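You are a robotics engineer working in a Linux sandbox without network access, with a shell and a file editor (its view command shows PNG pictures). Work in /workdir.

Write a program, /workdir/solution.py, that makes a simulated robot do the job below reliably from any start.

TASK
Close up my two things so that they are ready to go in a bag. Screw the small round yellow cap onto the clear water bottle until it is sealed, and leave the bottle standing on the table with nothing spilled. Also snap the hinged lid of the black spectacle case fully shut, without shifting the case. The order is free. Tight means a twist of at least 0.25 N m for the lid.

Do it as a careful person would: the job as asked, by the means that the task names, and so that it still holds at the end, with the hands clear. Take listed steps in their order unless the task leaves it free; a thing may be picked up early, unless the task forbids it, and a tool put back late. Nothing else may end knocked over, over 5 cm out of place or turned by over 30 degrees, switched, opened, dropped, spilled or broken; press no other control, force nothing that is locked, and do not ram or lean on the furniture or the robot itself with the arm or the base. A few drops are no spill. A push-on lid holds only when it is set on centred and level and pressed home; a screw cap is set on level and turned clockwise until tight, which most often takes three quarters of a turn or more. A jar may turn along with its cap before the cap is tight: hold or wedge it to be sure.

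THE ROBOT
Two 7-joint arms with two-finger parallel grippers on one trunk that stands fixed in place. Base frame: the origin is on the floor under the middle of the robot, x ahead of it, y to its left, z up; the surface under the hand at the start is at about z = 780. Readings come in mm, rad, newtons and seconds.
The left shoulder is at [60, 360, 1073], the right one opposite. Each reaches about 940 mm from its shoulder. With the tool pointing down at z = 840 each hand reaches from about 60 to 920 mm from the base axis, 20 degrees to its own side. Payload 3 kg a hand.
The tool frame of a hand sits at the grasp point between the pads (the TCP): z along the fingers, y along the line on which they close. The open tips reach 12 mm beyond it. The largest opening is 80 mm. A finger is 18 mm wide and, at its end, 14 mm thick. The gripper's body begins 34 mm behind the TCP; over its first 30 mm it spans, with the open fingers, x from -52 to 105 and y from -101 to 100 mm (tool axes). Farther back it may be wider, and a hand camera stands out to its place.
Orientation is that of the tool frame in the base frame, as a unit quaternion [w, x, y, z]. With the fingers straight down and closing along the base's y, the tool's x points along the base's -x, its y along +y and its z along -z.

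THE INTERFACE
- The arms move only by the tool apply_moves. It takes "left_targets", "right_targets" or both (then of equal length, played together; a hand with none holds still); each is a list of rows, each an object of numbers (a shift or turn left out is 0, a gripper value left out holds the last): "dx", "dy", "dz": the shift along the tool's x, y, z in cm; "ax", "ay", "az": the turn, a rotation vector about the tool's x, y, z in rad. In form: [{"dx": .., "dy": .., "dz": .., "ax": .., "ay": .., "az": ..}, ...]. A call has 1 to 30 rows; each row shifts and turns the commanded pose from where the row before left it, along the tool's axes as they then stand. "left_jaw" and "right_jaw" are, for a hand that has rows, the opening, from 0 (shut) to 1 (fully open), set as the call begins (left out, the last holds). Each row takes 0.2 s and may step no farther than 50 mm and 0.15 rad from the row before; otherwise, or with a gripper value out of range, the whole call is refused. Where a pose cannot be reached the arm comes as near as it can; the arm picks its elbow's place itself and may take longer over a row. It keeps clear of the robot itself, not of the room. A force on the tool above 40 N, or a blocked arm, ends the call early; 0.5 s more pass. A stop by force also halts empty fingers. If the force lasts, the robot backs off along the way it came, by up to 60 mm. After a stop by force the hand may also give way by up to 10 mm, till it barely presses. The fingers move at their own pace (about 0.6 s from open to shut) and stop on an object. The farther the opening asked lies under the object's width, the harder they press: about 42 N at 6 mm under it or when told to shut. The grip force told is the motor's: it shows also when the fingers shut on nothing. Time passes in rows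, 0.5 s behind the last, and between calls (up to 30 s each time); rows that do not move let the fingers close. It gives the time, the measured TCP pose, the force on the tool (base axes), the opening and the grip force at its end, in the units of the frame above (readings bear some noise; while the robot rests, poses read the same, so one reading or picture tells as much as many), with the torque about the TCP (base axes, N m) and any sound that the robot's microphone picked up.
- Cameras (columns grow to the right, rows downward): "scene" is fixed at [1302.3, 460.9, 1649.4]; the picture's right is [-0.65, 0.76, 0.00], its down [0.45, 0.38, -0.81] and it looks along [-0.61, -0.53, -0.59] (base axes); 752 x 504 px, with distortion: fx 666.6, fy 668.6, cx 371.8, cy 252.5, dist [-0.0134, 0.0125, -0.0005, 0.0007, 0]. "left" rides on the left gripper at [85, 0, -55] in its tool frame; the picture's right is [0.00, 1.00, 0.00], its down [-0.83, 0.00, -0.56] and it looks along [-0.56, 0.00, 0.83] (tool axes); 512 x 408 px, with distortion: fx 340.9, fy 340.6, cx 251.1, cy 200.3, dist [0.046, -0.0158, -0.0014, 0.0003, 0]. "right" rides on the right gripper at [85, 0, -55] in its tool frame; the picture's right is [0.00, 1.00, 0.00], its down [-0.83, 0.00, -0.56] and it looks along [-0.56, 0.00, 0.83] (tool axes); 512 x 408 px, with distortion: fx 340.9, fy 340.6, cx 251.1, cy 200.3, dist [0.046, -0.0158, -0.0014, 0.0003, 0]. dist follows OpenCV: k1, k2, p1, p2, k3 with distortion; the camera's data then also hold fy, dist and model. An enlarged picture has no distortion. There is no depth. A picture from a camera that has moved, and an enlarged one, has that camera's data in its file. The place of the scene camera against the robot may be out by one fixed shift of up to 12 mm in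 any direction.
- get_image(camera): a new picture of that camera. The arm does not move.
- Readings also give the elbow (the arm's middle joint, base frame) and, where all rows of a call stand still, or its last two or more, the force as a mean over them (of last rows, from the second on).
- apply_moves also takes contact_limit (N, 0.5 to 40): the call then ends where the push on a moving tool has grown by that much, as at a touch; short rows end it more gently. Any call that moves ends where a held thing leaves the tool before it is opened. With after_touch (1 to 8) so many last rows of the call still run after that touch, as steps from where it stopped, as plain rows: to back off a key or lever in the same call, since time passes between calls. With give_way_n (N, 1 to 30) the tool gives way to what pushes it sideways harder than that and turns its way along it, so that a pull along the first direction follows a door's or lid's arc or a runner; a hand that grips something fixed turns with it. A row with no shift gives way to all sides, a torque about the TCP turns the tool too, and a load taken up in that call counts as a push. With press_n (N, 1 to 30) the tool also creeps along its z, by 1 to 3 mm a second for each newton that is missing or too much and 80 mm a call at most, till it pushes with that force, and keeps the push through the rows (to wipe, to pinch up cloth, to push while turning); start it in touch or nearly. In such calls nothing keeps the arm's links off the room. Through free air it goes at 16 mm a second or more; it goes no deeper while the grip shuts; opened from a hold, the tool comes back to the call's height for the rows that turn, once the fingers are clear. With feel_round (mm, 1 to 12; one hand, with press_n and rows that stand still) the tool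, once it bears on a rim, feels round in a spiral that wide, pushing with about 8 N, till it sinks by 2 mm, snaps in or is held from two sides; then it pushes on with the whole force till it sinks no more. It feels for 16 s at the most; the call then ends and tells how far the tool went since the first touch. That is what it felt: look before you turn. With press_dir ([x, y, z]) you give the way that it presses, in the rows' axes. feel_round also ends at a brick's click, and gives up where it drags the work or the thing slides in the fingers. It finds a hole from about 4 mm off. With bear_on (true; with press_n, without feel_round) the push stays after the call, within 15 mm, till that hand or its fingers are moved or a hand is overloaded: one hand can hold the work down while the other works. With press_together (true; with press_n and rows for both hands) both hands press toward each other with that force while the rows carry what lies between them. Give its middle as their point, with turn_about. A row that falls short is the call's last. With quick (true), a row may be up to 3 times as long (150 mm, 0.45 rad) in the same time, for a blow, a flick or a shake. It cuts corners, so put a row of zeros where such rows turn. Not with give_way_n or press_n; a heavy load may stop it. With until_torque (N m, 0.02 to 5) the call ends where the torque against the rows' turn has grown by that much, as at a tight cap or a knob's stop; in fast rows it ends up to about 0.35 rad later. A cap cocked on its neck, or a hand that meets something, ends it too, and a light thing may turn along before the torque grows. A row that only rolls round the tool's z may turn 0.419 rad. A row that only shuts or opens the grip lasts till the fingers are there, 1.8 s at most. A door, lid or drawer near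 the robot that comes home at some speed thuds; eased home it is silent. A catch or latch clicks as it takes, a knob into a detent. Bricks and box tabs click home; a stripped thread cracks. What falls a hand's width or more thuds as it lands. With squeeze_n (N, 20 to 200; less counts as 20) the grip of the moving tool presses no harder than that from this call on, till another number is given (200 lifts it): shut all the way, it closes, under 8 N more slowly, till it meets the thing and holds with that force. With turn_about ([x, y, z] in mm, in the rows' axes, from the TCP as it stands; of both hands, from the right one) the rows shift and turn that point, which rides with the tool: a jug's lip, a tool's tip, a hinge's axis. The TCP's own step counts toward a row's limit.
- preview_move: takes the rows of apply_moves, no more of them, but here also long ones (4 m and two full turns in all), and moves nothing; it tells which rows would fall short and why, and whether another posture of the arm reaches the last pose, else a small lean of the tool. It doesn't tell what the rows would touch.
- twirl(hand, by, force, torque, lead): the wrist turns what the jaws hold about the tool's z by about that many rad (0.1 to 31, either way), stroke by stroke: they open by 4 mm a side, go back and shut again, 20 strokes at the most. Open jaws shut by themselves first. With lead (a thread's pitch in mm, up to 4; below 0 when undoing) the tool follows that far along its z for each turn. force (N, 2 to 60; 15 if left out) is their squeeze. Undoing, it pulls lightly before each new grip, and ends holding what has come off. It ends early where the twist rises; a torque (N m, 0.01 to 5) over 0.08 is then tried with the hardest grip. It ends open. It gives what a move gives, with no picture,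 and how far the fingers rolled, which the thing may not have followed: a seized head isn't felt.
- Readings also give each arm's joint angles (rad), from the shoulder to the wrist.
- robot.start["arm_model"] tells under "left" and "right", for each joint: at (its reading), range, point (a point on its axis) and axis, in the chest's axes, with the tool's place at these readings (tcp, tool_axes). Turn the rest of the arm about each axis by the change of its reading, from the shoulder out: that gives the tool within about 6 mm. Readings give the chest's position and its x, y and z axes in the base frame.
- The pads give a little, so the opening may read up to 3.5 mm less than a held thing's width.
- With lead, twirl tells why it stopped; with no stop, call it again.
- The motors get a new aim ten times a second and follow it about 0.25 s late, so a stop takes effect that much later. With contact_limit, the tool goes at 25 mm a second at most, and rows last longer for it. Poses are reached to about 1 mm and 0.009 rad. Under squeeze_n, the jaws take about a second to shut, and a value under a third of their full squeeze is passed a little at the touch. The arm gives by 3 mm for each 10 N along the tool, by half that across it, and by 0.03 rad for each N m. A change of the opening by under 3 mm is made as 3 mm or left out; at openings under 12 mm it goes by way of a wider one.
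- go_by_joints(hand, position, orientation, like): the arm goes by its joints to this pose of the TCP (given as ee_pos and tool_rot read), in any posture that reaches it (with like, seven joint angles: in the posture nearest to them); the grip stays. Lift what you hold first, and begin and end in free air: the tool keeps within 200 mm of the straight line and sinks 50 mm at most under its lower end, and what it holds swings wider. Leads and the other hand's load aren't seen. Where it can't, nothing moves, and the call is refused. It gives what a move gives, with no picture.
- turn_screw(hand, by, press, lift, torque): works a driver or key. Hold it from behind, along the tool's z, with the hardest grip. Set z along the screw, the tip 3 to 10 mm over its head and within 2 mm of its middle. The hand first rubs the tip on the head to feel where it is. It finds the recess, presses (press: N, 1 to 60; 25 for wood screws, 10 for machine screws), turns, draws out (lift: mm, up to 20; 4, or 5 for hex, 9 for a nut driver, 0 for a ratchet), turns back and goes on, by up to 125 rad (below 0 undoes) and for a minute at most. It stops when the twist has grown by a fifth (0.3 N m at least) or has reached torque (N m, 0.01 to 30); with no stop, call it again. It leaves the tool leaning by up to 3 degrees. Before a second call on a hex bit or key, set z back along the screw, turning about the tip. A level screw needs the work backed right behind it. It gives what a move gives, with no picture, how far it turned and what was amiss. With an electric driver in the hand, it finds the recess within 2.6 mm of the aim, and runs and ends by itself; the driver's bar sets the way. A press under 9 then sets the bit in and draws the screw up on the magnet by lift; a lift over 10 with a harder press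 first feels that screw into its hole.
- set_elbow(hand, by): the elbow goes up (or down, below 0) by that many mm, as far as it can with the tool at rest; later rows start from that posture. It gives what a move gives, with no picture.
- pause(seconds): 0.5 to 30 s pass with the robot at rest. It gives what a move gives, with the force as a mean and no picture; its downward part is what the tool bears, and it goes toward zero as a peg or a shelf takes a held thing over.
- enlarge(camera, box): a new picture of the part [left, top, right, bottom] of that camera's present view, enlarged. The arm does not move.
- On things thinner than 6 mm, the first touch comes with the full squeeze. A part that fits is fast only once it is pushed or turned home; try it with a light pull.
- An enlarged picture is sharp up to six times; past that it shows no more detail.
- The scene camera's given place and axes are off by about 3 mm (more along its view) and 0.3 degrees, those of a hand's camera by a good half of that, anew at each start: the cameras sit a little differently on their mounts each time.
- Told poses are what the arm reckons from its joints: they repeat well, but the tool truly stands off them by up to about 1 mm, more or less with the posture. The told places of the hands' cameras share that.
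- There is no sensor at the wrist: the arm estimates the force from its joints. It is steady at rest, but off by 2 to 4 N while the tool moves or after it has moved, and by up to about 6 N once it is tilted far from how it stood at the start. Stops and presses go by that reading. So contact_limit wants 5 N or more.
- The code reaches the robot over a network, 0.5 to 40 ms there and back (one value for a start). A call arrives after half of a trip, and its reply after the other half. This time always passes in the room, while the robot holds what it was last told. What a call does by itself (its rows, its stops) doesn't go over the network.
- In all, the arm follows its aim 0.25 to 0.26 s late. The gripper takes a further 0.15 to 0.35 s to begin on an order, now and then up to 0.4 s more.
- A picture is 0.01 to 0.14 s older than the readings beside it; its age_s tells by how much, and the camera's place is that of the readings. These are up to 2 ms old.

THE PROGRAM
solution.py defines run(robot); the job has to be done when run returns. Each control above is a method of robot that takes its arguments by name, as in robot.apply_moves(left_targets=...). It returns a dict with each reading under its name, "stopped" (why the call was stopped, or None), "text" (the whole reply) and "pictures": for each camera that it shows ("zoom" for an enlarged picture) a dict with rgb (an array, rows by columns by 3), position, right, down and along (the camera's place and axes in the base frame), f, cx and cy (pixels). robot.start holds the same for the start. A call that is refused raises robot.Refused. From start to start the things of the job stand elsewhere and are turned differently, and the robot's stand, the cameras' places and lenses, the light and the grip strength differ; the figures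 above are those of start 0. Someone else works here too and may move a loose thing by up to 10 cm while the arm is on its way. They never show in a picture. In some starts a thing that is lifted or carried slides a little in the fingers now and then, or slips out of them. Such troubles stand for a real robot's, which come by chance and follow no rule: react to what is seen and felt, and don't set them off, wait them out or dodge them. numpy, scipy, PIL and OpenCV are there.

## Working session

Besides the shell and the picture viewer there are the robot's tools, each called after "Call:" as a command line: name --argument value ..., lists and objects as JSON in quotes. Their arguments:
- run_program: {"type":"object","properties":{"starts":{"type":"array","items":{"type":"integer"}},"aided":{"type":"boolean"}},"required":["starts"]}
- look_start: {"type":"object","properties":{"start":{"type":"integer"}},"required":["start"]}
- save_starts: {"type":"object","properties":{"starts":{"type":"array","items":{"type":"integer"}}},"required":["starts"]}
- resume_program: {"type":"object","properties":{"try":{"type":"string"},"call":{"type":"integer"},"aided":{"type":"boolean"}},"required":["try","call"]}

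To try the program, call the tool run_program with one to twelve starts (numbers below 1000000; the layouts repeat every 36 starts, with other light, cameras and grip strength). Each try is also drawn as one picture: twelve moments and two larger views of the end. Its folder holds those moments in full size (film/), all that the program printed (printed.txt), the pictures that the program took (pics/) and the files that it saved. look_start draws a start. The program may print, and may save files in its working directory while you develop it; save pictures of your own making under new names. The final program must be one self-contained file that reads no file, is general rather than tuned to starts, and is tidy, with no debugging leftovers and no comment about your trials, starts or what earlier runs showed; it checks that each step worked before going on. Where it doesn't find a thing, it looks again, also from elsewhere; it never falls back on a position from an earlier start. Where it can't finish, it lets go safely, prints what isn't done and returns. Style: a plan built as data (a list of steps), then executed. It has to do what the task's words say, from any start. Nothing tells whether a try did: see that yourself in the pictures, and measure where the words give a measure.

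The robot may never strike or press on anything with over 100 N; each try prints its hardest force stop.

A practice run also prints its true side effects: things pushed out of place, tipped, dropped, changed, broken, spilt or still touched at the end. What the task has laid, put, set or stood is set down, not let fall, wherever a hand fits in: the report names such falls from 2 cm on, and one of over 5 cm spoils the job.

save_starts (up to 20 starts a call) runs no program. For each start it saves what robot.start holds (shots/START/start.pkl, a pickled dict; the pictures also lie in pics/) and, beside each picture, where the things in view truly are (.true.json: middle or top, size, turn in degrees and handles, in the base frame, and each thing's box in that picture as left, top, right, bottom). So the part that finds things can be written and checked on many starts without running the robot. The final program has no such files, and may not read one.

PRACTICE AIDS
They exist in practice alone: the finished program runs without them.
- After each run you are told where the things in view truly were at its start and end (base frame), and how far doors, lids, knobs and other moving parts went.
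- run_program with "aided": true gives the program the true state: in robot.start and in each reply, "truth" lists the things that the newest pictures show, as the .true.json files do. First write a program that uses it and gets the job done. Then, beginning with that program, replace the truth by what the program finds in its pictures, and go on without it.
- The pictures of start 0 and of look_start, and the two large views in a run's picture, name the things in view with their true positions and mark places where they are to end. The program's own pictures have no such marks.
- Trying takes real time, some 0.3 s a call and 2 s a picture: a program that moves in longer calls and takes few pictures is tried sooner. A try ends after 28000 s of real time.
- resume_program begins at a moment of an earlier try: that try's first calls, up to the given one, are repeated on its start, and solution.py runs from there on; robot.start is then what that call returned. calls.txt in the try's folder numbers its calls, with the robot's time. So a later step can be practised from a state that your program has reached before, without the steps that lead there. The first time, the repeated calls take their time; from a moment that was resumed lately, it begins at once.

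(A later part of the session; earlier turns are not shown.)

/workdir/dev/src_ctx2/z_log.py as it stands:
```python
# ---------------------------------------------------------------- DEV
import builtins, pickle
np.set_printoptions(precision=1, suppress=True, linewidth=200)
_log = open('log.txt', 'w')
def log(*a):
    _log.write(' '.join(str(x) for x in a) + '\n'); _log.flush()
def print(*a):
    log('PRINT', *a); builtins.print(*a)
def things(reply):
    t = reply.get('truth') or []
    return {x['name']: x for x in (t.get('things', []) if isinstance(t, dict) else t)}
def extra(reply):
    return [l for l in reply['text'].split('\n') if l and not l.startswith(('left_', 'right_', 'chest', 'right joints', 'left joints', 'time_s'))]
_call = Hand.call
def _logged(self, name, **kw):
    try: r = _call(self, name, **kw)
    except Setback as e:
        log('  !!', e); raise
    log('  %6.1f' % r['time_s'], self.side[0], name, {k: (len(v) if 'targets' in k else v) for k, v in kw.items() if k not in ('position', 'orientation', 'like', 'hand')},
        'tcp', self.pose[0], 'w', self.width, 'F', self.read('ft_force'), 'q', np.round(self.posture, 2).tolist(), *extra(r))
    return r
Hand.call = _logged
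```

```bash
cd /workdir && cat build.sh && wc -l src/*
```

```text
#!/bin/bash
# build.sh [dev] [extra.py]
cd /workdir
cat src/[a-y]_*.py > solution.py
if [ "$1" = dev ]; then cat src/z_log.py >> solution.py; fi
if [ -n "$2" ]; then cat $2 >> solution.py; fi
python -m py_compile solution.py
   61 src/a_head.py
  128 src/b_geom.py
  123 src/c_kin.py
  435 src/d_vision.py
   91 src/e_motion.py
  265 src/f_routes.py
  632 src/g_job.py
   79 src/z_log.py
 1814 total
```

```bash
cd /workdir && cat src/a_head.py src/b_geom.py src/c_kin.py
```

```text
"""Screw the yellow cap onto the water bottle and snap the spectacle case shut.

Lengths are in mm and angles in rad, in the base frame unless said otherwise.
A pose is a pair (position, rotation matrix) of a hand's tool frame.
"""
import contextlib
import copy
import itertools
import math
from collections import namedtuple

import cv2
import numpy as np
from scipy.optimize import minimize
from scipy.sparse import csr_matrix
from scipy.sparse.csgraph import dijkstra
from scipy.spatial.transform import Rotation

DEG = math.pi / 180
UP = np.array([0.0, 0.0, 1.0])

# ---------------------------------------------------------------- sizes of the things

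TABLE = 780.0
CAP_RADIUS, CAP_HEIGHT, CAP_BEVEL, CAP_PITCH = 16.0, 13.0, 1.5, 3.0
BOTTLE_RADIUS = 32.0
RING_RADIUS, RING_FOOT, RING_TOP = 15.5, TABLE + 198.1, TABLE + 202.3
MOUTH = TABLE + 213.0                       # top of the bottle's neck
CAP_ON_RIM, CAP_SEATED, CAP_TIGHT = MOUTH + 6.5, MOUTH + 0.1, MOUTH - 2.8       # heights of the cap's middle
CASE_LENGTH, CASE_WIDTH, CASE_HALF_HEIGHT = 165.0, 100.0, 21.0
HINGE_BACK = 51.0                           # from the middle of the case to its hinge
CASE_CORNER = 32.0
CASE_PROFILE = [(0, 0), (6, 14), (12, 19), (23, 21)]  # each half as (inset from its rim, height over it)
# places on the lid as (distance from the hinge, height over the lid's rim)
LID_CREST = (92.0, 21.7)                    # the corner by which the lid is pressed down
LID_PINCH, LID_PINCH_SLOPE = (78.0, 19.5), 9 * DEG    # where the lid's wall is pinched

# ---------------------------------------------------------------- sizes of the robot

FINGERTIP, FINGER_HALF_WIDTH, FULL_OPENING = 12.0, 9.0, 80.0
CAMERA_AXIS = (-0.56, 0.0, 0.83)            # where a hand's camera looks, in the tool frame
# two edges where a finger meets its dark pad, in the tool frame, with y counted from the pad's face
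PAD_SEAMS = [((10.2, 8.7, 6.0), (10.2, 8.7, -5.0)), ((7.2, 7.8, -6.7), (-2.8, 7.8, -6.7))]
JOINT_MARGIN = 0.05
STRAIGHT_ELBOW = 0.47                       # the elbow's angle when the arm is at full stretch
# (link, x, y, z, radius): from the shoulder with all joints at zero, y towards the other arm
LINK_BALLS = [(2, 0, 0, 120, 66), (2, 10, 0, 220, 66), (3, 82, 45, 316, 66), (3, 82, -45, 316, 66),
              (3, 10, 0, 400, 64), (4, 0, 0, 480, 62), (4, 0, 55, 550, 48), (4, 0, 85, 620, 46),
              (4, 0, 82, 700, 54), (5, 0, 0, 700, 58), (5, -44, 0, 700, 52), (5, -88, 0, 655, 50),
              (5, -88, 0, 700, 50), (5, -88, 0, 745, 48), (6, -88, 0, 785, 48), (6, -122, -48, 785, 36)]
# (x, y, z, radius) in the tool frame: the gripper's body, the box on it, the camera
HAND_BALLS = [(0, y, z, r) for y in (-78, -39, 0, 39, 78) for z, r in ((-56, 27), (-82, 34))]
HAND_BALLS += [(-38, 0, -48, 20), (-38, 0, -72, 20), (55, 0, -88, 14), (90, 0, -62, 26)]

TRAVEL_HEIGHT = MOUTH + 75                  # from here up the hand clears all the things


class Setback(Exception):
    """A step did not go as it should."""


# ---------------------------------------------------------------- geometry

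def unit(v):
    return np.asarray(v, float) / np.linalg.norm(v)


def rot(vector):
    return Rotation.from_rotvec(vector).as_matrix()


def rotvec(matrix):
    return Rotation.from_matrix(matrix).as_rotvec()


def point(xy, z):
    return np.array([xy[0], xy[1], z], float)


def apart(a, b):
    """Distance between two places, seen from above."""
    return math.hypot(a[0] - b[0], a[1] - b[1])


def bearing(origin, target):
    return math.atan2(target[1] - origin[1], target[0] - origin[0])


def tool(yaw=0.0, tilt=0.0, roll=0.0):
    """Fingers down, then raised by tilt towards the bearing yaw, then rolled about themselves."""
    return rot([0, 0, yaw]) @ rot([0, -tilt, 0]) @ np.diag([-1.0, 1.0, -1.0]) @ rot([0, 0, roll])


def backed(pose, by):
    """The pose drawn back along its fingers."""
    return pose[0] - by * pose[1][:, 2], pose[1]


def raised(pose, height=TRAVEL_HEIGHT):
    return point(pose[0], max(height, pose[0][2])), pose[1]


def alike(a, b):
    return np.linalg.norm(a[0] - b[0]) < 20 and np.linalg.norm(rotvec(a[1].T @ b[1])) < 0.09


def between(a, b, step, turn):
    """Poses after a up to b, at most step and turn apart."""
    twist = rotvec(a[1].T @ b[1])
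    count = max(1, math.ceil(np.linalg.norm(b[0] - a[0]) / step), math.ceil(np.linalg.norm(twist) / turn))
    return [(a[0] + (b[0] - a[0]) * k / count, a[1] @ rot(twist * k / count)) for k in range(1, count + 1)]


# A box with rounded edges; a ball and a post are special cases of it.
Shape = namedtuple("Shape", "centre axes half radius")


def ball(centre, radius):
    return Shape(centre, np.eye(3), np.zeros(3), radius)


def post(xy, foot, top, radius):
    return Shape(point(xy, (foot + top) / 2), np.eye(3), np.array([0, 0, (top - foot) / 2]), radius)


def distance_to(shapes, points):
    """Distance of each point from the nearest shape."""
    nearest = np.full(points.shape[:-1], 1e3)
    for shape in shapes:
        beyond = np.maximum(np.abs((points - shape.centre) @ shape.axes) - shape.half, 0)
        nearest = np.minimum(nearest, np.linalg.norm(beyond, axis=-1) - shape.radius)
    return nearest


def bottle_shapes(xy):
    return [post(xy, TABLE, TABLE + 130, BOTTLE_RADIUS), post(xy, TABLE, TABLE + 165, 25),
            post(xy, TABLE, MOUTH - 10, 17)]


def cap_depth(axis):
    """How far the cap reaches below its middle when its axis points this way."""
    return CAP_RADIUS * math.hypot(axis[0], axis[1]) + CAP_HEIGHT / 2 * abs(axis[2])


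class Cap(namedtuple("Cap", "x y z yaw tilt")):
    """Middle of the cap, and how far its top is tipped from level towards the bearing yaw."""

    @classmethod
    def lying(cls, x, y, yaw=0.0, tilt=0.0):
        return cls(x, y, TABLE + cap_depth([math.sin(tilt), 0, math.cos(tilt)]), yaw, tilt)

    @property
    def centre(self):
        return np.array(self[:3])

    @property
    def axes(self):
        """The last column points from the opening to the top."""
        return rot([0, 0, self.yaw]) @ rot([0, self.tilt, 0])

    @property
    def on_bottle(self):
        return self.z > RING_FOOT


class Case(namedtuple("Case", "x y yaw angle")):
    """Middle of the case, bearing from there to its hinge, and how far the lid stands open."""

    @property
    def axes(self):
        """Columns: towards the hinge, along the hinge, up."""
        return rot([0, 0, self.yaw])

    @property
    def hinge(self):
        return point(self, TABLE + CASE_HALF_HEIGHT) + HINGE_BACK * self.axes[:, 0]

    def lid_axes(self, angle=None):
        return self.axes @ rot([0, self.angle if angle is None else angle, 0])

    def on_lid(self, out, over, along=0.0, angle=None):
        return self.hinge + self.lid_axes(angle) @ [-out, along, over]

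    def shapes(self):
        half = np.array([CASE_WIDTH, CASE_LENGTH, CASE_HALF_HEIGHT]) / 2 - 8
        return [Shape(point(self, TABLE + CASE_HALF_HEIGHT / 2), self.axes, half, 8),
                Shape(self.on_lid(HINGE_BACK, CASE_HALF_HEIGHT / 2), self.lid_axes(), half, 8)]


# ---------------------------------------------------------------- kinematics

class Arm:
    """Kinematics of one arm, and a set of balls that encloses it."""

    def __init__(self, side, start):
        model = start["arm_model"][side]
        self.low, self.high = np.array(model["range"], float).T
        points = np.array(model["point"], float) + start["chest position"]
        axes = np.array([unit(a) for a in model["axis"]])
        tcp = np.array(model["tcp"], float) + start["chest position"]
        frame = Rotation.from_matrix(np.array(model["tool_axes"]).T).as_matrix()
        for j, reading in enumerate(model["at"]):       # turn back to all-zero readings
            back, about = rot(-reading * axes[j]), points[j].copy()
            points[j + 1:] = (points[j + 1:] - about) @ back.T + about
            axes[j + 1:] = axes[j + 1:] @ back.T
            tcp, frame = back @ (tcp - about) + about, back @ frame
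        self.points, self.axes, self.tcp, self.frame = points, axes, tcp, frame
        self.shoulder = points[0]
        self.inward = -np.sign(self.shoulder[1])        # the way to the other arm, along y
        self.skew = np.array([np.cross(np.eye(3), a) for a in axes])
        self.skew2 = self.skew @ self.skew
        links, hand = np.array(LINK_BALLS, float), np.array(HAND_BALLS, float)
        self.ball_link = [b[0] for b in LINK_BALLS] + [6] * len(hand)
        self.ball_at = np.vstack([links[:, 1:4] * [1, self.inward, 1] + self.shoulder, hand[:, :3] @ frame.T + tcp])
        self.ball_radius = np.concatenate([links[:, 4], hand[:, 3]])
        self.ball_floor = np.repeat([TABLE, TABLE - 40], [len(links), len(hand)])   # routes keep the hand off the table

    def links(self, q):
        """Rotation and shift of each link, for joint angles of shape (n, 7)."""
        turn = np.eye(3) + np.sin(q)[..., None, None] * self.skew + (1 - np.cos(q))[..., None, None] * self.skew2
        shift = self.points - (turn @ self.points[..., None])[..., 0]
        for j in range(1, 7):
            shift[:, j] = (turn[:, j - 1] @ shift[:, j, :, None])[..., 0] + shift[:, j - 1]
            turn[:, j] = turn[:, j - 1] @ turn[:, j]
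        return turn, shift

    def balls(self, q):
        turn, shift = self.links(q)
        return (turn[:, self.ball_link] @ self.ball_at[..., None])[..., 0] + shift[:, self.ball_link]

    def shapes(self, q):
        return [ball(*b) for b in zip(self.balls(q[None])[0], self.ball_radius)]

    def clearance(self, q, shapes):
        """How far the arm keeps from the shapes and the table, for each posture."""
        centres = self.balls(q)
        gaps = np.minimum(distance_to(shapes, centres), centres[..., 2] - self.ball_floor)
        return (gaps - self.ball_radius).min(axis=1)

    def solve(self, q, p, R, rounds):
        """Least-motion inverse kinematics from the postures q; also tells which arrive."""
        q = np.array(q, float)
        p, R = np.broadcast_to(p, (len(q), 3)), np.broadcast_to(R, (len(q), 3, 3))
        busy = np.arange(len(q))
        for _ in range(rounds):
            turn, shift = self.links(q[busy])
            at = turn[:, 6] @ self.tcp + shift[:, 6]
            twist = rotvec(R[busy] @ (turn[:, 6] @ self.frame).transpose(0, 2, 1))
            miss = np.concatenate([(p[busy] - at) / 300, twist], 1)
            size = np.linalg.norm(miss, axis=1)
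            axes = (turn @ self.axes[..., None])[..., 0]
            points = (turn @ self.points[..., None])[..., 0] + shift
            J = np.concatenate([np.cross(axes, at[:, None] - points) / 300, axes], 2)
            damped = J.transpose(0, 2, 1) @ J + (1e-3 + 0.05 * size ** 2)[:, None, None] * np.eye(6)
            step = (J @ np.linalg.solve(damped, miss[..., None]))[..., 0]
            q[busy] = np.clip(q[busy] + step, self.low + JOINT_MARGIN, self.high - JOINT_MARGIN)
            busy = busy[size > 3e-3]
            if not len(busy):
                break
        arrived = np.ones(len(q), bool)
        arrived[busy] = False
        return q, arrived

    def spare(self, q, shapes):
        """What each posture has to spare, in mm: the least of its room, its reach and its joints' travel."""
        travel = np.minimum(q - self.low, self.high - q).min(axis=1) - JOINT_MARGIN
        reach = np.maximum(0, q[:, 3] - STRAIGHT_ELBOW) ** 2
        return np.minimum.reduce([self.clearance(q, shapes), 90 * reach, 100 * travel])


# A way for one hand: its cost and its poses, of which the first is in free air.
Route = namedtuple("Route", "cost poses")
Planned = namedtuple("Planned", "cost route posture final_posture")

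# postures from which the search sets out: elbow up, in or out, with the wrist straight or turned over
UPRIGHT_SEEDS = [(0.3 - 0.7 * swing, 0.4, swing, 1.7, 0.0, 1.0, roll)
                 for swing in (-0.6, 0.0, 0.6) for roll in (-2.6, -0.8, 1.0)]
OVERTURNED_SEEDS = [(0.4 - 0.9 * swing, 0.7, swing, 1.8, wrist, 1.0, -2.7)
                    for swing in (-1.0, -0.5, 0.0, 0.5) for wrist in (-2.2, 2.2)]
# what a route must have to spare: to choose a place for it, to count on it, to set out on it, to go on with it
AMPLE, ENOUGH, SLIGHT, BARE = 16.0, 10.0, 6.0, 3.0


def plan(arm, routes, shapes, least, seeds=UPRIGHT_SEEDS, now=None):
    """The best route and the posture to begin it in, or None. With now, the way there counts too."""
    if not routes:
        return None
    ways = [r.poses[:1] + [m for a, b in zip(r.poses, r.poses[1:]) for m in between(a, b, 45, 0.4)] for r in routes]
    which = np.repeat(np.arange(len(routes)), len(seeds))
    q = first = np.tile(np.array(seeds, float), (len(routes), 1))
    spare = np.full(len(q), 1e3)
    for k in range(max(map(len, ways))):
        p, R = (np.array([way[min(k, len(way) - 1)][i] for way in ways])[which] for i in (0, 1))
        q, good = arm.solve(q, p, R, 12 if k else 40)
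        first = first if k else q
        spare = np.minimum(spare, arm.spare(q, shapes))
        good &= spare > least
        if not good.any():
            return None
        which, q, first, spare = (a[good] for a in (which, q, first, spare))
    cost = np.array([r.cost for r in routes])[which] + np.maximum(0, 35 - spare) / 12 + 0.3 * np.abs(first[:, 2])
    if now is not None:
        cost += 0.08 * np.abs(first - now).sum(axis=1)
    for i in np.argsort(cost)[:40]:
        if now is not None:
            on_the_way = arm.clearance(np.linspace(now, first[i], 16), shapes)
            if on_the_way.min() < min(25.0, on_the_way[0] - 3, on_the_way[-1] - 3):
                continue
        return Planned(cost[i], routes[which[i]], first[i], q[i])
    return None
```

```bash
cd /workdir && cat src/d_vision.py
```

```text
# ---------------------------------------------------------------- pictures

WOOD = np.array([165.0, 112.0, 72.0], np.float32)       # every picture is balanced to this desk colour
DESK_X, DESK_Y = (340.0, 1100.0), (-620.0, 620.0)       # the part of the desk that is searched


def ramp(values, zero, one):
    return np.clip((values - zero) / (one - zero), 0, 1)


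def white_balance(picture):
    """Gains that bring the desk's wood in this picture to WOOD."""
    rgb = picture["rgb"].reshape(-1, 3).astype(np.float32) + 1
    r, g, b = rgb.T
    woody = (r > 1.15 * g) & (r < 2 * g) & (g > 1.15 * b) & (g < 2.3 * b) & (r > 60)
    return WOOD / np.median(rgb[woody], axis=0) if woody.mean() > 0.03 else np.ones(3, np.float32)


def desk_grid(cell, height):
    x, y = np.meshgrid(np.arange(*DESK_X, cell), np.arange(*DESK_Y, cell), indexing="ij")
    return np.stack([x, y, np.full_like(x, height)], axis=-1)


class View:
    """A picture, its camera, and maps of what its pixels look like."""

    def __init__(self, picture, gains, shift=0.0, screens=()):
        self.position = np.array(picture["position"], float) + shift
        self.axes = np.array([picture[k] for k in ("right", "down", "along")], float)
        self.focal = np.array([picture["f"], picture.get("fy", picture["f"])], float)
        self.centre = np.array([picture["cx"], picture["cy"]], float)
        self.distortion = picture.get("dist")
        self.rgb = cv2.GaussianBlur(picture["rgb"].astype(np.float32), (0, 0), 0.6) * gains.astype(np.float32)
        self.clear = np.ones(self.rgb.shape[:2], np.float32)        # 0 where the robot is in the way
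        self.clear = self.without(screens).clear
        r, g, b = np.moveaxis(self.rgb, -1, 0)
        total = r + g + b + 20
        wood_hue = (WOOD[1] - WOOD[2]) / (WOOD[0] - WOOD[2])
        warmth, light = (r - b) / (r + b + 12), total / (WOOD.sum() + 20)
        off_wood = np.linalg.norm(self.rgb / total[..., None] - WOOD / (WOOD.sum() + 20), axis=2)
        self.maps = {
            "yellow": ramp((g - b - wood_hue * (r - b) - 3 * np.maximum(0, g - r)) / total, 0.01, 0.11),
            "black": ramp(np.abs(warmth), 0.34, 0.14) * ramp(light, 1.05, 0.75),
            "pale": np.maximum(ramp(warmth, 0.25, 0.12) * ramp(light, 0.8, 1.1), ramp((g - r) / total, 0.02, 0.08)),
            "wood": ramp(off_wood, 0.085, 0.06) * ramp(light, 0.58, 0.68),
        }

    def without(self, solids):
        """The same view with what these convex solids cover left out."""
        view = copy.copy(self)
        view.clear = self.clear.copy()
        for corners in solids:
            if self.depth(corners).min() > 15:
                cv2.fillConvexPoly(view.clear, np.round(self.hull(corners)).astype(np.int32), 0)
        return view

    def depth(self, points):
        return (points - self.position) @ self.axes[2]

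    def scale(self, place):
        """Pixels to a mm at this place."""
        return self.focal[0] / max(self.depth(place), 20.0)

    def project(self, points):
        local = (points - self.position) @ self.axes.T
        xy = local[..., :2] / np.maximum(local[..., 2:], 1.0)
        if self.distortion is not None:
            k1, k2, p1, p2, k3 = self.distortion
            x, y = np.clip(xy[..., 0], -1, 1), np.clip(xy[..., 1], -1, 1)
            r2 = x * x + y * y
            radial = r2 * (k1 + r2 * (k2 + r2 * k3))
            xy = xy + np.stack([x * radial + 2 * p1 * x * y + p2 * (r2 + 2 * x * x),
                                y * radial + 2 * p2 * x * y + p1 * (r2 + 2 * y * y)], axis=-1)
        return np.clip(xy * self.focal + self.centre, -5000, 5000)

    def on_level(self, pixel, height):
        """About where a pixel's ray meets a level plane."""
        ray = np.append((pixel - self.centre) / self.focal, 1) @ self.axes
        return self.position + ray * (height - self.position[2]) / min(ray[2], -0.05)

    def hull(self, points):
        return cv2.convexHull(self.project(points).astype(np.float32))[:, 0].astype(float)

    @staticmethod
    def sample(image, pixels):
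        """The image at pixels of shape (rows, columns, 2); zero outside it."""
        return cv2.remap(image, pixels.astype(np.float32), None, cv2.INTER_LINEAR)

    def at(self, image, points):
        """One of the view's maps where these points appear."""
        return self.sample(image, self.project(points)[None])[0]

    def shows(self, points):
        """The share of these points that nothing hides and that lie in the picture."""
        return float(self.at(self.clear, points).mean())


def finger_screens(pose, width):
    """The corners of the four convex pieces that enclose a hand's fingers."""
    sections = [(13, -1, 16), (-10, -1, 17), (-40, 6, 36)]      # z, and from where to where outside the gap
    return [np.array([pose[0] + pose[1] @ [x, side * (width / 2 + y), z]
                      for z, *span in pair for y in span for x in (-10, 10)])
            for side in (1, -1) for pair in zip(sections, sections[1:])]


def mount_error(view, pose, width):
    """How far a hand's camera sits off its told place, in the tool frame: seen from the seams of its pads."""
    seam = np.vstack([np.linspace(a, b, 6) for a, b in PAD_SEAMS]) + [0, width / 2, 0]
    sides = np.array([np.vstack([(seam + [0, across, 0]) * [1, side, 1] for side in (1, -1)]) for across in (0.6, -0.6)])
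    light = np.log(cv2.GaussianBlur(view.rgb.sum(axis=2), (0, 0), 1.5) + 30)
    error = np.zeros(3)
    for step in (1.0, 0.15):
        tries = error + step * np.mgrid[-8:9, -8:9, -8:9].reshape(3, -1).T
        pale, dark = (view.sample(light, view.project(pose[0] + (points - tries[:, None]) @ pose[1].T)) for points in sides)
        error = tries[np.argmax((pale - dark).mean(axis=1) - (pale - dark).std(axis=1) / 2)]
    return error


# ---------------------------------------------------------------- fitting outlines to pictures

def circle(radius, height, count=24):
    turn = np.linspace(0, 2 * math.pi, count, endpoint=False)
    return np.stack([radius * np.cos(turn), radius * np.sin(turn), np.full(count, height)], axis=1)


def disc(radius, cell, height):
    x, y = np.mgrid[-radius:radius + cell:cell, -radius:radius + cell:cell].reshape(2, -1)
    return np.column_stack([x, y, np.full(len(x), height)])[np.hypot(x, y) <= radius]


def drum(radius, height):
    return np.vstack([circle(radius, 0), circle(radius, height)])


def half_case():
    """Points on one half of the case as (towards the hinge, along it, over the rim), from the hinge."""
    turn = (np.arange(20) // 5 + np.arange(20) % 5 / 4) * math.pi / 2
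    corner = np.sign(np.stack([np.cos(turn[2::5]), np.sin(turn[2::5])], 1)).repeat(5, axis=0)
    rim = corner * (np.array([CASE_WIDTH, CASE_LENGTH]) / 2 - CASE_CORNER)
    outward = np.stack([np.cos(turn), np.sin(turn)], 1)
    return np.vstack([np.column_stack([rim + (CASE_CORNER - inset) * outward - [HINGE_BACK, 0], np.full(20, over)])
                      for inset, over in CASE_PROFILE])


CAP_POINTS = np.vstack([drum(CAP_RADIUS, CAP_HEIGHT - CAP_BEVEL), circle(CAP_RADIUS - CAP_BEVEL, CAP_HEIGHT)])
CAP_POINTS -= CAP_HEIGHT / 2 * UP
RING_POINTS = drum(RING_RADIUS, RING_TOP - RING_FOOT)
HALF_CASE = half_case()
GLOBE = np.vstack([circle(math.cos(a), math.sin(a), 10) for a in np.linspace(-1.3, 1.3, 5)])


def cap_solids(cap):
    return [cap.centre + CAP_POINTS @ cap.axes.T]


def case_solids(values):
    case = Case(*values)
    return [case.hinge + HALF_CASE * [1, 1, -1] @ case.axes.T, case.hinge + HALF_CASE @ case.lid_axes().T]


def bottle_solids(xy):
    body = np.vstack([drum(BOTTLE_RADIUS + 3, 140), circle(RING_RADIUS + 4, MOUTH - TABLE)])
    return [body + point(xy, TABLE)]


def outline(view, solids, count=64):
    """Points round the joint outline of convex solids, with their outward normals and spacing."""
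    hulls = [view.hull(points) for points in solids]
    sides = [np.roll(hull, -1, axis=0) - hull for hull in hulls]
    lengths = [np.linalg.norm(side, axis=1) + 1e-9 for side in sides]
    normals = [side[:, ::-1] * [1, -1] / length[:, None] for side, length in zip(sides, lengths)]
    parts = []
    for i, (hull, side, length) in enumerate(zip(hulls, sides, lengths)):
        ends = np.cumsum(length)
        along = (np.arange(count) + 0.5) * ends[-1] / count
        k = np.searchsorted(ends, along)
        at = hull[k] + side[k] * (1 - (ends[k] - along) / length[k])[:, None]
        share = np.ones(count)
        for j in range(len(hulls)):
            if j != i:
                share *= ramp((at @ normals[j].T - (hulls[j] * normals[j]).sum(1)).max(axis=1), 0, 3)
        parts.append((at, normals[i][k], share * ends[-1] / count))
    return [np.concatenate(column) for column in zip(*parts)]


# What is fitted: its colour, its solids for given values, what change of each value counts as a mm,
# which side of the outline is used (1 the camera's, -1 the far one, 0 all), and the least quality.
Model = namedtuple("Model", "colour solids units side least")
Sighting = namedtuple("Sighting", "values quality seen")

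CASE = Model("black", case_solids, (1, 1, 0.8 * DEG, 0.8 * DEG), 0, 0.6)
STILL_CAP = Model("yellow", lambda values: cap_solids(Cap.lying(*values)), (1, 1, 0, 0), 0, 0.87)
ROLLING_CAP = STILL_CAP._replace(units=(1, 1, 3 * DEG, 0))
RING = Model("yellow", lambda xy: [RING_POINTS + point(xy, RING_FOOT)], (1, 1), 1, 0.75)


def edge_evidence(view, model, values, reach):
    """For each point of the outline: how the colour falls across it, and its share, in view or not."""
    solids = model.solids(values)
    at, normal, length = outline(view, solids)
    if model.side:
        top, foot = view.project(solids[0].mean(axis=0) + [UP, -UP])
        length = length * ramp(model.side * normal @ (foot - top) / (np.linalg.norm(foot - top) + 1e-9), -0.3, -0.1)
    offsets = np.array([-1, -0.5, -0.2, 0.2, 0.5, 1])[:, None, None]
    pixels = at + offsets * max(reach * view.scale(solids[0][0]), 2.0) * normal
    across = view.sample(view.maps[model.colour], pixels)
    return across[:3] - across[:2:-1], length * view.sample(view.clear, pixels).min(axis=0) / (length.sum() + 1e-9)


def fit(views, model, start, reaches):
    """Moves a model until its outline lies on the edge of its colour, searching ever less widely.

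    The quality is the share of the visible outline that is a true edge.
    """
    values, steps = np.array(start, float), np.diag(model.units)[np.nonzero(model.units)]
    for reach in reaches:
        def loss(change):
            evidence = (edge_evidence(view, model, values + change @ steps, reach) for view in views)
            return -sum(falls.mean(axis=0) @ shares for falls, shares in evidence)
        spans = [np.arange(-3, 4) * reach / 2 if i < 2 and reach == reaches[0] else [0.0] for i in range(len(steps))]
        first = min(map(np.array, itertools.product(*spans)), key=lambda change: loss(change) + change @ change / 2e3)
        simplex = first + np.vstack([np.zeros(len(steps)), 0.5 * reach * np.eye(len(steps))])
        best = minimize(loss, simplex[0], method="Nelder-Mead",
                        options=dict(initial_simplex=simplex, xatol=0.04 * reach, fatol=1, maxfev=220))
        values = values + best.x @ steps
    evidence = [edge_evidence(view, model, values, reaches[-1]) for view in views]
    good = sum(shares @ (falls.max(axis=0) > 0.3) for falls, shares in evidence)
    seen = [shares.sum() for _, shares in evidence]
    return Sighting(values, good / max(sum(seen), 1e-6), max(seen))


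# ---------------------------------------------------------------- where the things may be

def yellow_spots(view, height, inner, count):
    """Places where a level disc or ring of the cap's size at this height looks yellow, and its rim doesn't."""
    grid = desk_grid(2.0, height)
    yellow = view.sample(view.maps["yellow"] * view.clear, view.project(grid))
    radius = 2 * np.hypot(*np.mgrid[-18:19, -18:19])
    spot, rim = (radius >= inner) & (radius <= CAP_RADIUS + 1), (radius >= 26) & (radius <= 34)
    score = cv2.filter2D(yellow, -1, spot / spot.sum() - rim / rim.sum())
    rows, columns = np.nonzero((score >= cv2.dilate(score, np.ones((13, 13)))) & (score > 0.04))
    return [grid[rows[i], columns[i], :2] for i in np.argsort(-score[rows, columns])[:count]]


def bottle_body(views, xy):
    """How far the views agree that the bottle's pale body stands there; black things may hide it."""
    body = np.vstack([circle(18, z) for z in np.linspace(20, 120, 6)]) + point(xy, TABLE)
    shares = [(view.at(view.maps["pale"] * view.clear, body).mean(),
               view.at((1 - view.maps["black"] * (1 - view.maps["pale"])) * view.clear, body).mean()) for view in views]
    return min([pale / shown for pale, shown in shares if shown > 0.3], default=0.0)


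def case_guesses(view):
    """Poses of the case whose outline best covers a black patch in the picture."""
    black = cv2.morphologyEx((view.maps["black"] * view.clear > 0.5).astype(np.uint8), cv2.MORPH_CLOSE, np.ones((3, 3)))
    count, labels, stats, centres = cv2.connectedComponentsWithStats(cv2.morphologyEx(black, cv2.MORPH_OPEN, np.ones((7, 7))))
    ranked = []
    for patch in range(1, count):
        middle = view.on_level(centres[patch], TABLE + 35)
        area = stats[patch, cv2.CC_STAT_AREA] / view.scale(middle) ** 2 / (CASE_LENGTH * CASE_WIDTH)
        if not (0.4 < area < 3 and DESK_X[0] < middle[0] < DESK_X[1] and DESK_Y[0] < middle[1] < DESK_Y[1]):
            continue
        for yaw in range(-180, 180, 20):
            for angle in (0, 50, 100):
                case = Case(middle[0], middle[1], yaw * DEG, angle * DEG)
                for _ in range(3):
                    drawn, tried = np.zeros_like(black), case
                    for points in case_solids(case):
                        cv2.fillConvexPoly(drawn, np.round(view.hull(points)).astype(np.int32), 1)
                    drawn[view.clear == 0] = 0
                    m = cv2.moments(drawn, True)
                    off = middle - view.on_level(np.array([m["m10"], m["m01"]]) / max(m["m00"], 1), TABLE + 35)
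                    case = case._replace(x=case.x + off[0], y=case.y + off[1])
                shared = np.count_nonzero(labels[drawn > 0] == patch)
                ranked.append((shared / (m["m00"] + stats[patch, cv2.CC_STAT_AREA] - shared), tried))
    return [case for overlap, case in sorted(ranked, reverse=True)[:4] if overlap > 0.55]


def yellow_middle(view, place):
    """The middle of the yellow patch about this place, on its level."""
    for _ in range(3):
        grid = place + disc(28, 2.0, 0)
        place = np.average(grid, axis=0, weights=view.at(view.maps["yellow"] * view.clear, grid) + 1e-6)
    return place[:2]


def facing(view, cap):
    """1 if the cap's top looks straight at the camera, -1 if its opening does."""
    return unit(view.position - cap.centre) @ cap.axes[:, 2]


def near_face(view, cap):
    """Points on the face that the cap turns to the camera, in the cap's axes."""
    return disc(11.5, 0.5, math.copysign(CAP_HEIGHT / 2, facing(view, cap)))


def shows_face(view, cap):
    """How squarely the view shows that face; 0 if a part of it is hidden."""
    return abs(facing(view, cap)) * (view.shows(cap.centre + 1.2 * near_face(view, cap) @ cap.axes.T) > 0.995)


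def looks_hollow(view, cap):
    """Whether that face is unevenly lit, as the cap's inside is and its top isn't."""
    face = near_face(view, cap)
    light = np.log(view.at(cv2.GaussianBlur(view.rgb[..., 1], (0, 0), 1.0), cap.centre + face @ cap.axes.T) + 10)
    return np.std(light - face @ np.linalg.lstsq(face, light, rcond=None)[0]) > 0.045


def cap_at(views, xy, last):
    """The cap as it lies near this place, or None. It may take two views to tell whether it is flat or on its side."""
    def fits(model, *lie):
        starts = [yellow_middle(view, Cap.lying(*xy, *lie).centre) for view in views]
        found = [fit([view], model, [*start, *lie], (5, 2, 1.5)) for view, start in zip(views, starts)]
        return [(view, each) for view, each in zip(views, found) if each.seen > 0.25]
    found = fits(STILL_CAP, last.yaw, last.tilt) if last and not last.on_bottle and apart(last, xy) < 20 else []
    known = bool(found) and all(each.quality > STILL_CAP.least for _, each in found)
    if not known:
        choices = [fits(STILL_CAP, 0.0, 0.0)] + [fits(ROLLING_CAP, yaw * DEG, math.pi / 2) for yaw in range(0, 180, 45)]
        found = max(choices, key=lambda found: sum(each.quality - 0.02 * each.values[3] for _, each in found))
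    caps = [(view, Cap.lying(*each.values)) for view, each in found if each.quality > STILL_CAP.least]
    if not caps:
        return None
    cap = caps[0][1]._replace(yaw=min(caps, key=lambda pair: abs(facing(*pair)))[1].yaw)
    view, faced = max(caps, key=lambda pair: shows_face(*pair))
    if shows_face(view, faced) > 0.4 * known and looks_hollow(view, faced) == (facing(view, cap) > 0):
        return cap._replace(yaw=cap.yaw + math.pi, tilt=math.pi - cap.tilt)
    return cap


def cap_on(view, bottle):
    """The cap as it sits on the bottle, level or askew, or None."""
    grid = point(bottle, MOUTH) + np.moveaxis(np.mgrid[-30:31, -30:31, 0:1], 0, -1)[:, :, 0]
    yellow = (view.sample(view.maps["yellow"] * view.clear, view.project(grid)) > 0.15).astype(np.uint8)
    patch = cv2.morphologyEx(yellow, cv2.MORPH_OPEN, cv2.getStructuringElement(cv2.MORPH_ELLIPSE, (13, 13))) > 0
    if patch[22:39, 22:39].mean() < 0.4:
        return None
    middle = grid[patch].mean(axis=0)
    level = Model("yellow", lambda z: cap_solids(Cap(*bottle, z[0], 0, 0)), (1,), -1, 0.7)
    found = fit([view], level, [CAP_SEATED], (6, 2, 1.5))
    if found.quality > level.least:
        return Cap(*bottle, found.values[0], bearing(bottle, middle), 0.0)
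    return Cap(*middle, bearing(bottle, middle), 40 * DEG)


def sag(view, place):
    """How far the lower edge of a held cap or ring hangs under that place, or None if it isn't seen."""
    turns = bearing(place, view.position) + np.linspace(-0.6, 0.6, 9)
    face = place + CAP_RADIUS * np.column_stack([np.cos(turns), np.sin(turns), 0 * turns])
    drops = np.arange(-7, 20, 0.25)
    yellow = view.sample(view.maps["yellow"], view.project(face - drops[:, None, None] * UP)).mean(axis=1)
    falls = np.convolve(yellow, np.repeat([-0.125, 0.125], 8), "valid") * (1 - np.abs(drops[7:-8]) / 40)
    return drops[7 + np.argmax(falls)] if falls.max() > 0.15 else None


def find_case(views, last):
    """The case, near where it was last seen or else anywhere."""
    fits = [fit(views, CASE, last, (9, 3))] if last else []
    if not fits or fits[0].quality < 0.85:
        fits += [fit(views, CASE, guess, (9, 3)) for view in views for guess in case_guesses(view)]
    fits = [found for found in fits if found.quality > CASE.least and found.seen > 0.6]
    return Case(*max(fits, key=lambda found: found.quality).values) if fits else None


class Eyes:
    """The two hand cameras."""

    def __init__(self, robot, hands):
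        self.robot, self.hands = robot, hands
        self.gains, self.mounts = {}, {}
        for hand in hands:
            picture = robot.start["pictures"][hand.side]
            self.gains[hand] = white_balance(picture)
            self.mounts[hand] = mount_error(View(picture, self.gains[hand]), hand.pose, hand.width)

    def develop(self, hand, picture):
        screens = finger_screens(hand.pose, hand.width)
        for other in self.hands:
            if other is not hand and other.pose[0][2] > RING_FOOT:
                screens += finger_screens(other.pose, other.width)
                screens += [b.centre + b.radius * GLOBE for b in other.arm.shapes(other.posture)]
        view = View(picture, self.gains[hand], hand.pose[1] @ self.mounts[hand], screens)
        view.hand = hand
        return view

    def look(self, hand):
        return self.develop(hand, self.robot.get_image(camera=hand.side)["pictures"][hand.side])

    def closer(self, view, place):
        """An enlarged picture round the place."""
        size = np.array(view.clear.shape[::-1])
        half = size / 2 * np.clip(70 * view.scale(place) / size[1], 1 / 6, 1)
        middle = np.clip(view.project(place), half, size - half)
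        box = np.concatenate([middle - half, middle + half]).round().tolist()
        return self.develop(view.hand, self.robot.enlarge(camera=view.hand.side, box=box)["pictures"]["zoom"])

    def close_ups(self, views, model, guesses, screens=()):
        """Yields the likeliest guesses, each with its enlarged pictures; these are taken as they are asked for."""
        rough = [fit([view.without(screens)], model, guess, (5, 2)) for view, guess in guesses]
        views, tried = [view.without(screens) for view in views], []
        for xy, quality, seen in sorted(rough, key=lambda found: -found.quality * min(found.seen, 0.7)):
            if quality < 0.35 or seen < 0.25 or len(tried) == 4 or any(apart(xy, other) < 12 for other in tried):
                continue
            tried.append(xy)
            points = model.solids(xy)[0]
            ranked = sorted(views, key=lambda view: -view.scale(points[0]) * view.shows(points) ** 2)
            yield xy, (self.closer(view, points.mean(axis=0)).without(screens) for view in ranked if view.shows(points) > 0.25)

    def find_cap(self, views, screens, last):
        """The cap on the desk, or None."""
        guesses = [(view, [*xy, 0, 0]) for view in views
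                   for xy in yellow_spots(view.without(screens), TABLE + CAP_HEIGHT / 2, 0, 4)]
        caps = (cap_at(list(close), xy[:2], last) for xy, close in self.close_ups(views, STILL_CAP, guesses, screens))
        return next(filter(None, caps), None)

    def find_bottle(self, views, last):
        """Where the bottle stands, and the cap if that is on it. A cap that sits askew may hide the ring."""
        def close_ups():
            if last is not None:
                yield from self.close_ups(views, RING, [(view, last) for view in views])
            yield from self.close_ups(views, RING, [
                (view, xy) for view in views for height, inner in ((RING_TOP - 2, 13), (MOUTH - 5, 0))
                for xy in yellow_spots(view, height, inner, 12) if bottle_body(views, xy) > 0.55])
        for xy, close in close_ups():
            for view in close:
                ring = fit([view], RING, xy, (5, 2, 1.5))
                if ring.quality > RING.least and ring.seen > 0.25:
                    return ring.values, cap_on(view, ring.values)
        if last is not None and bottle_body(views, last) > 0.55:
            for view in views:
                cap = cap_on(view, last)
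                if cap is not None:
                    return last, cap
        return None, None
```

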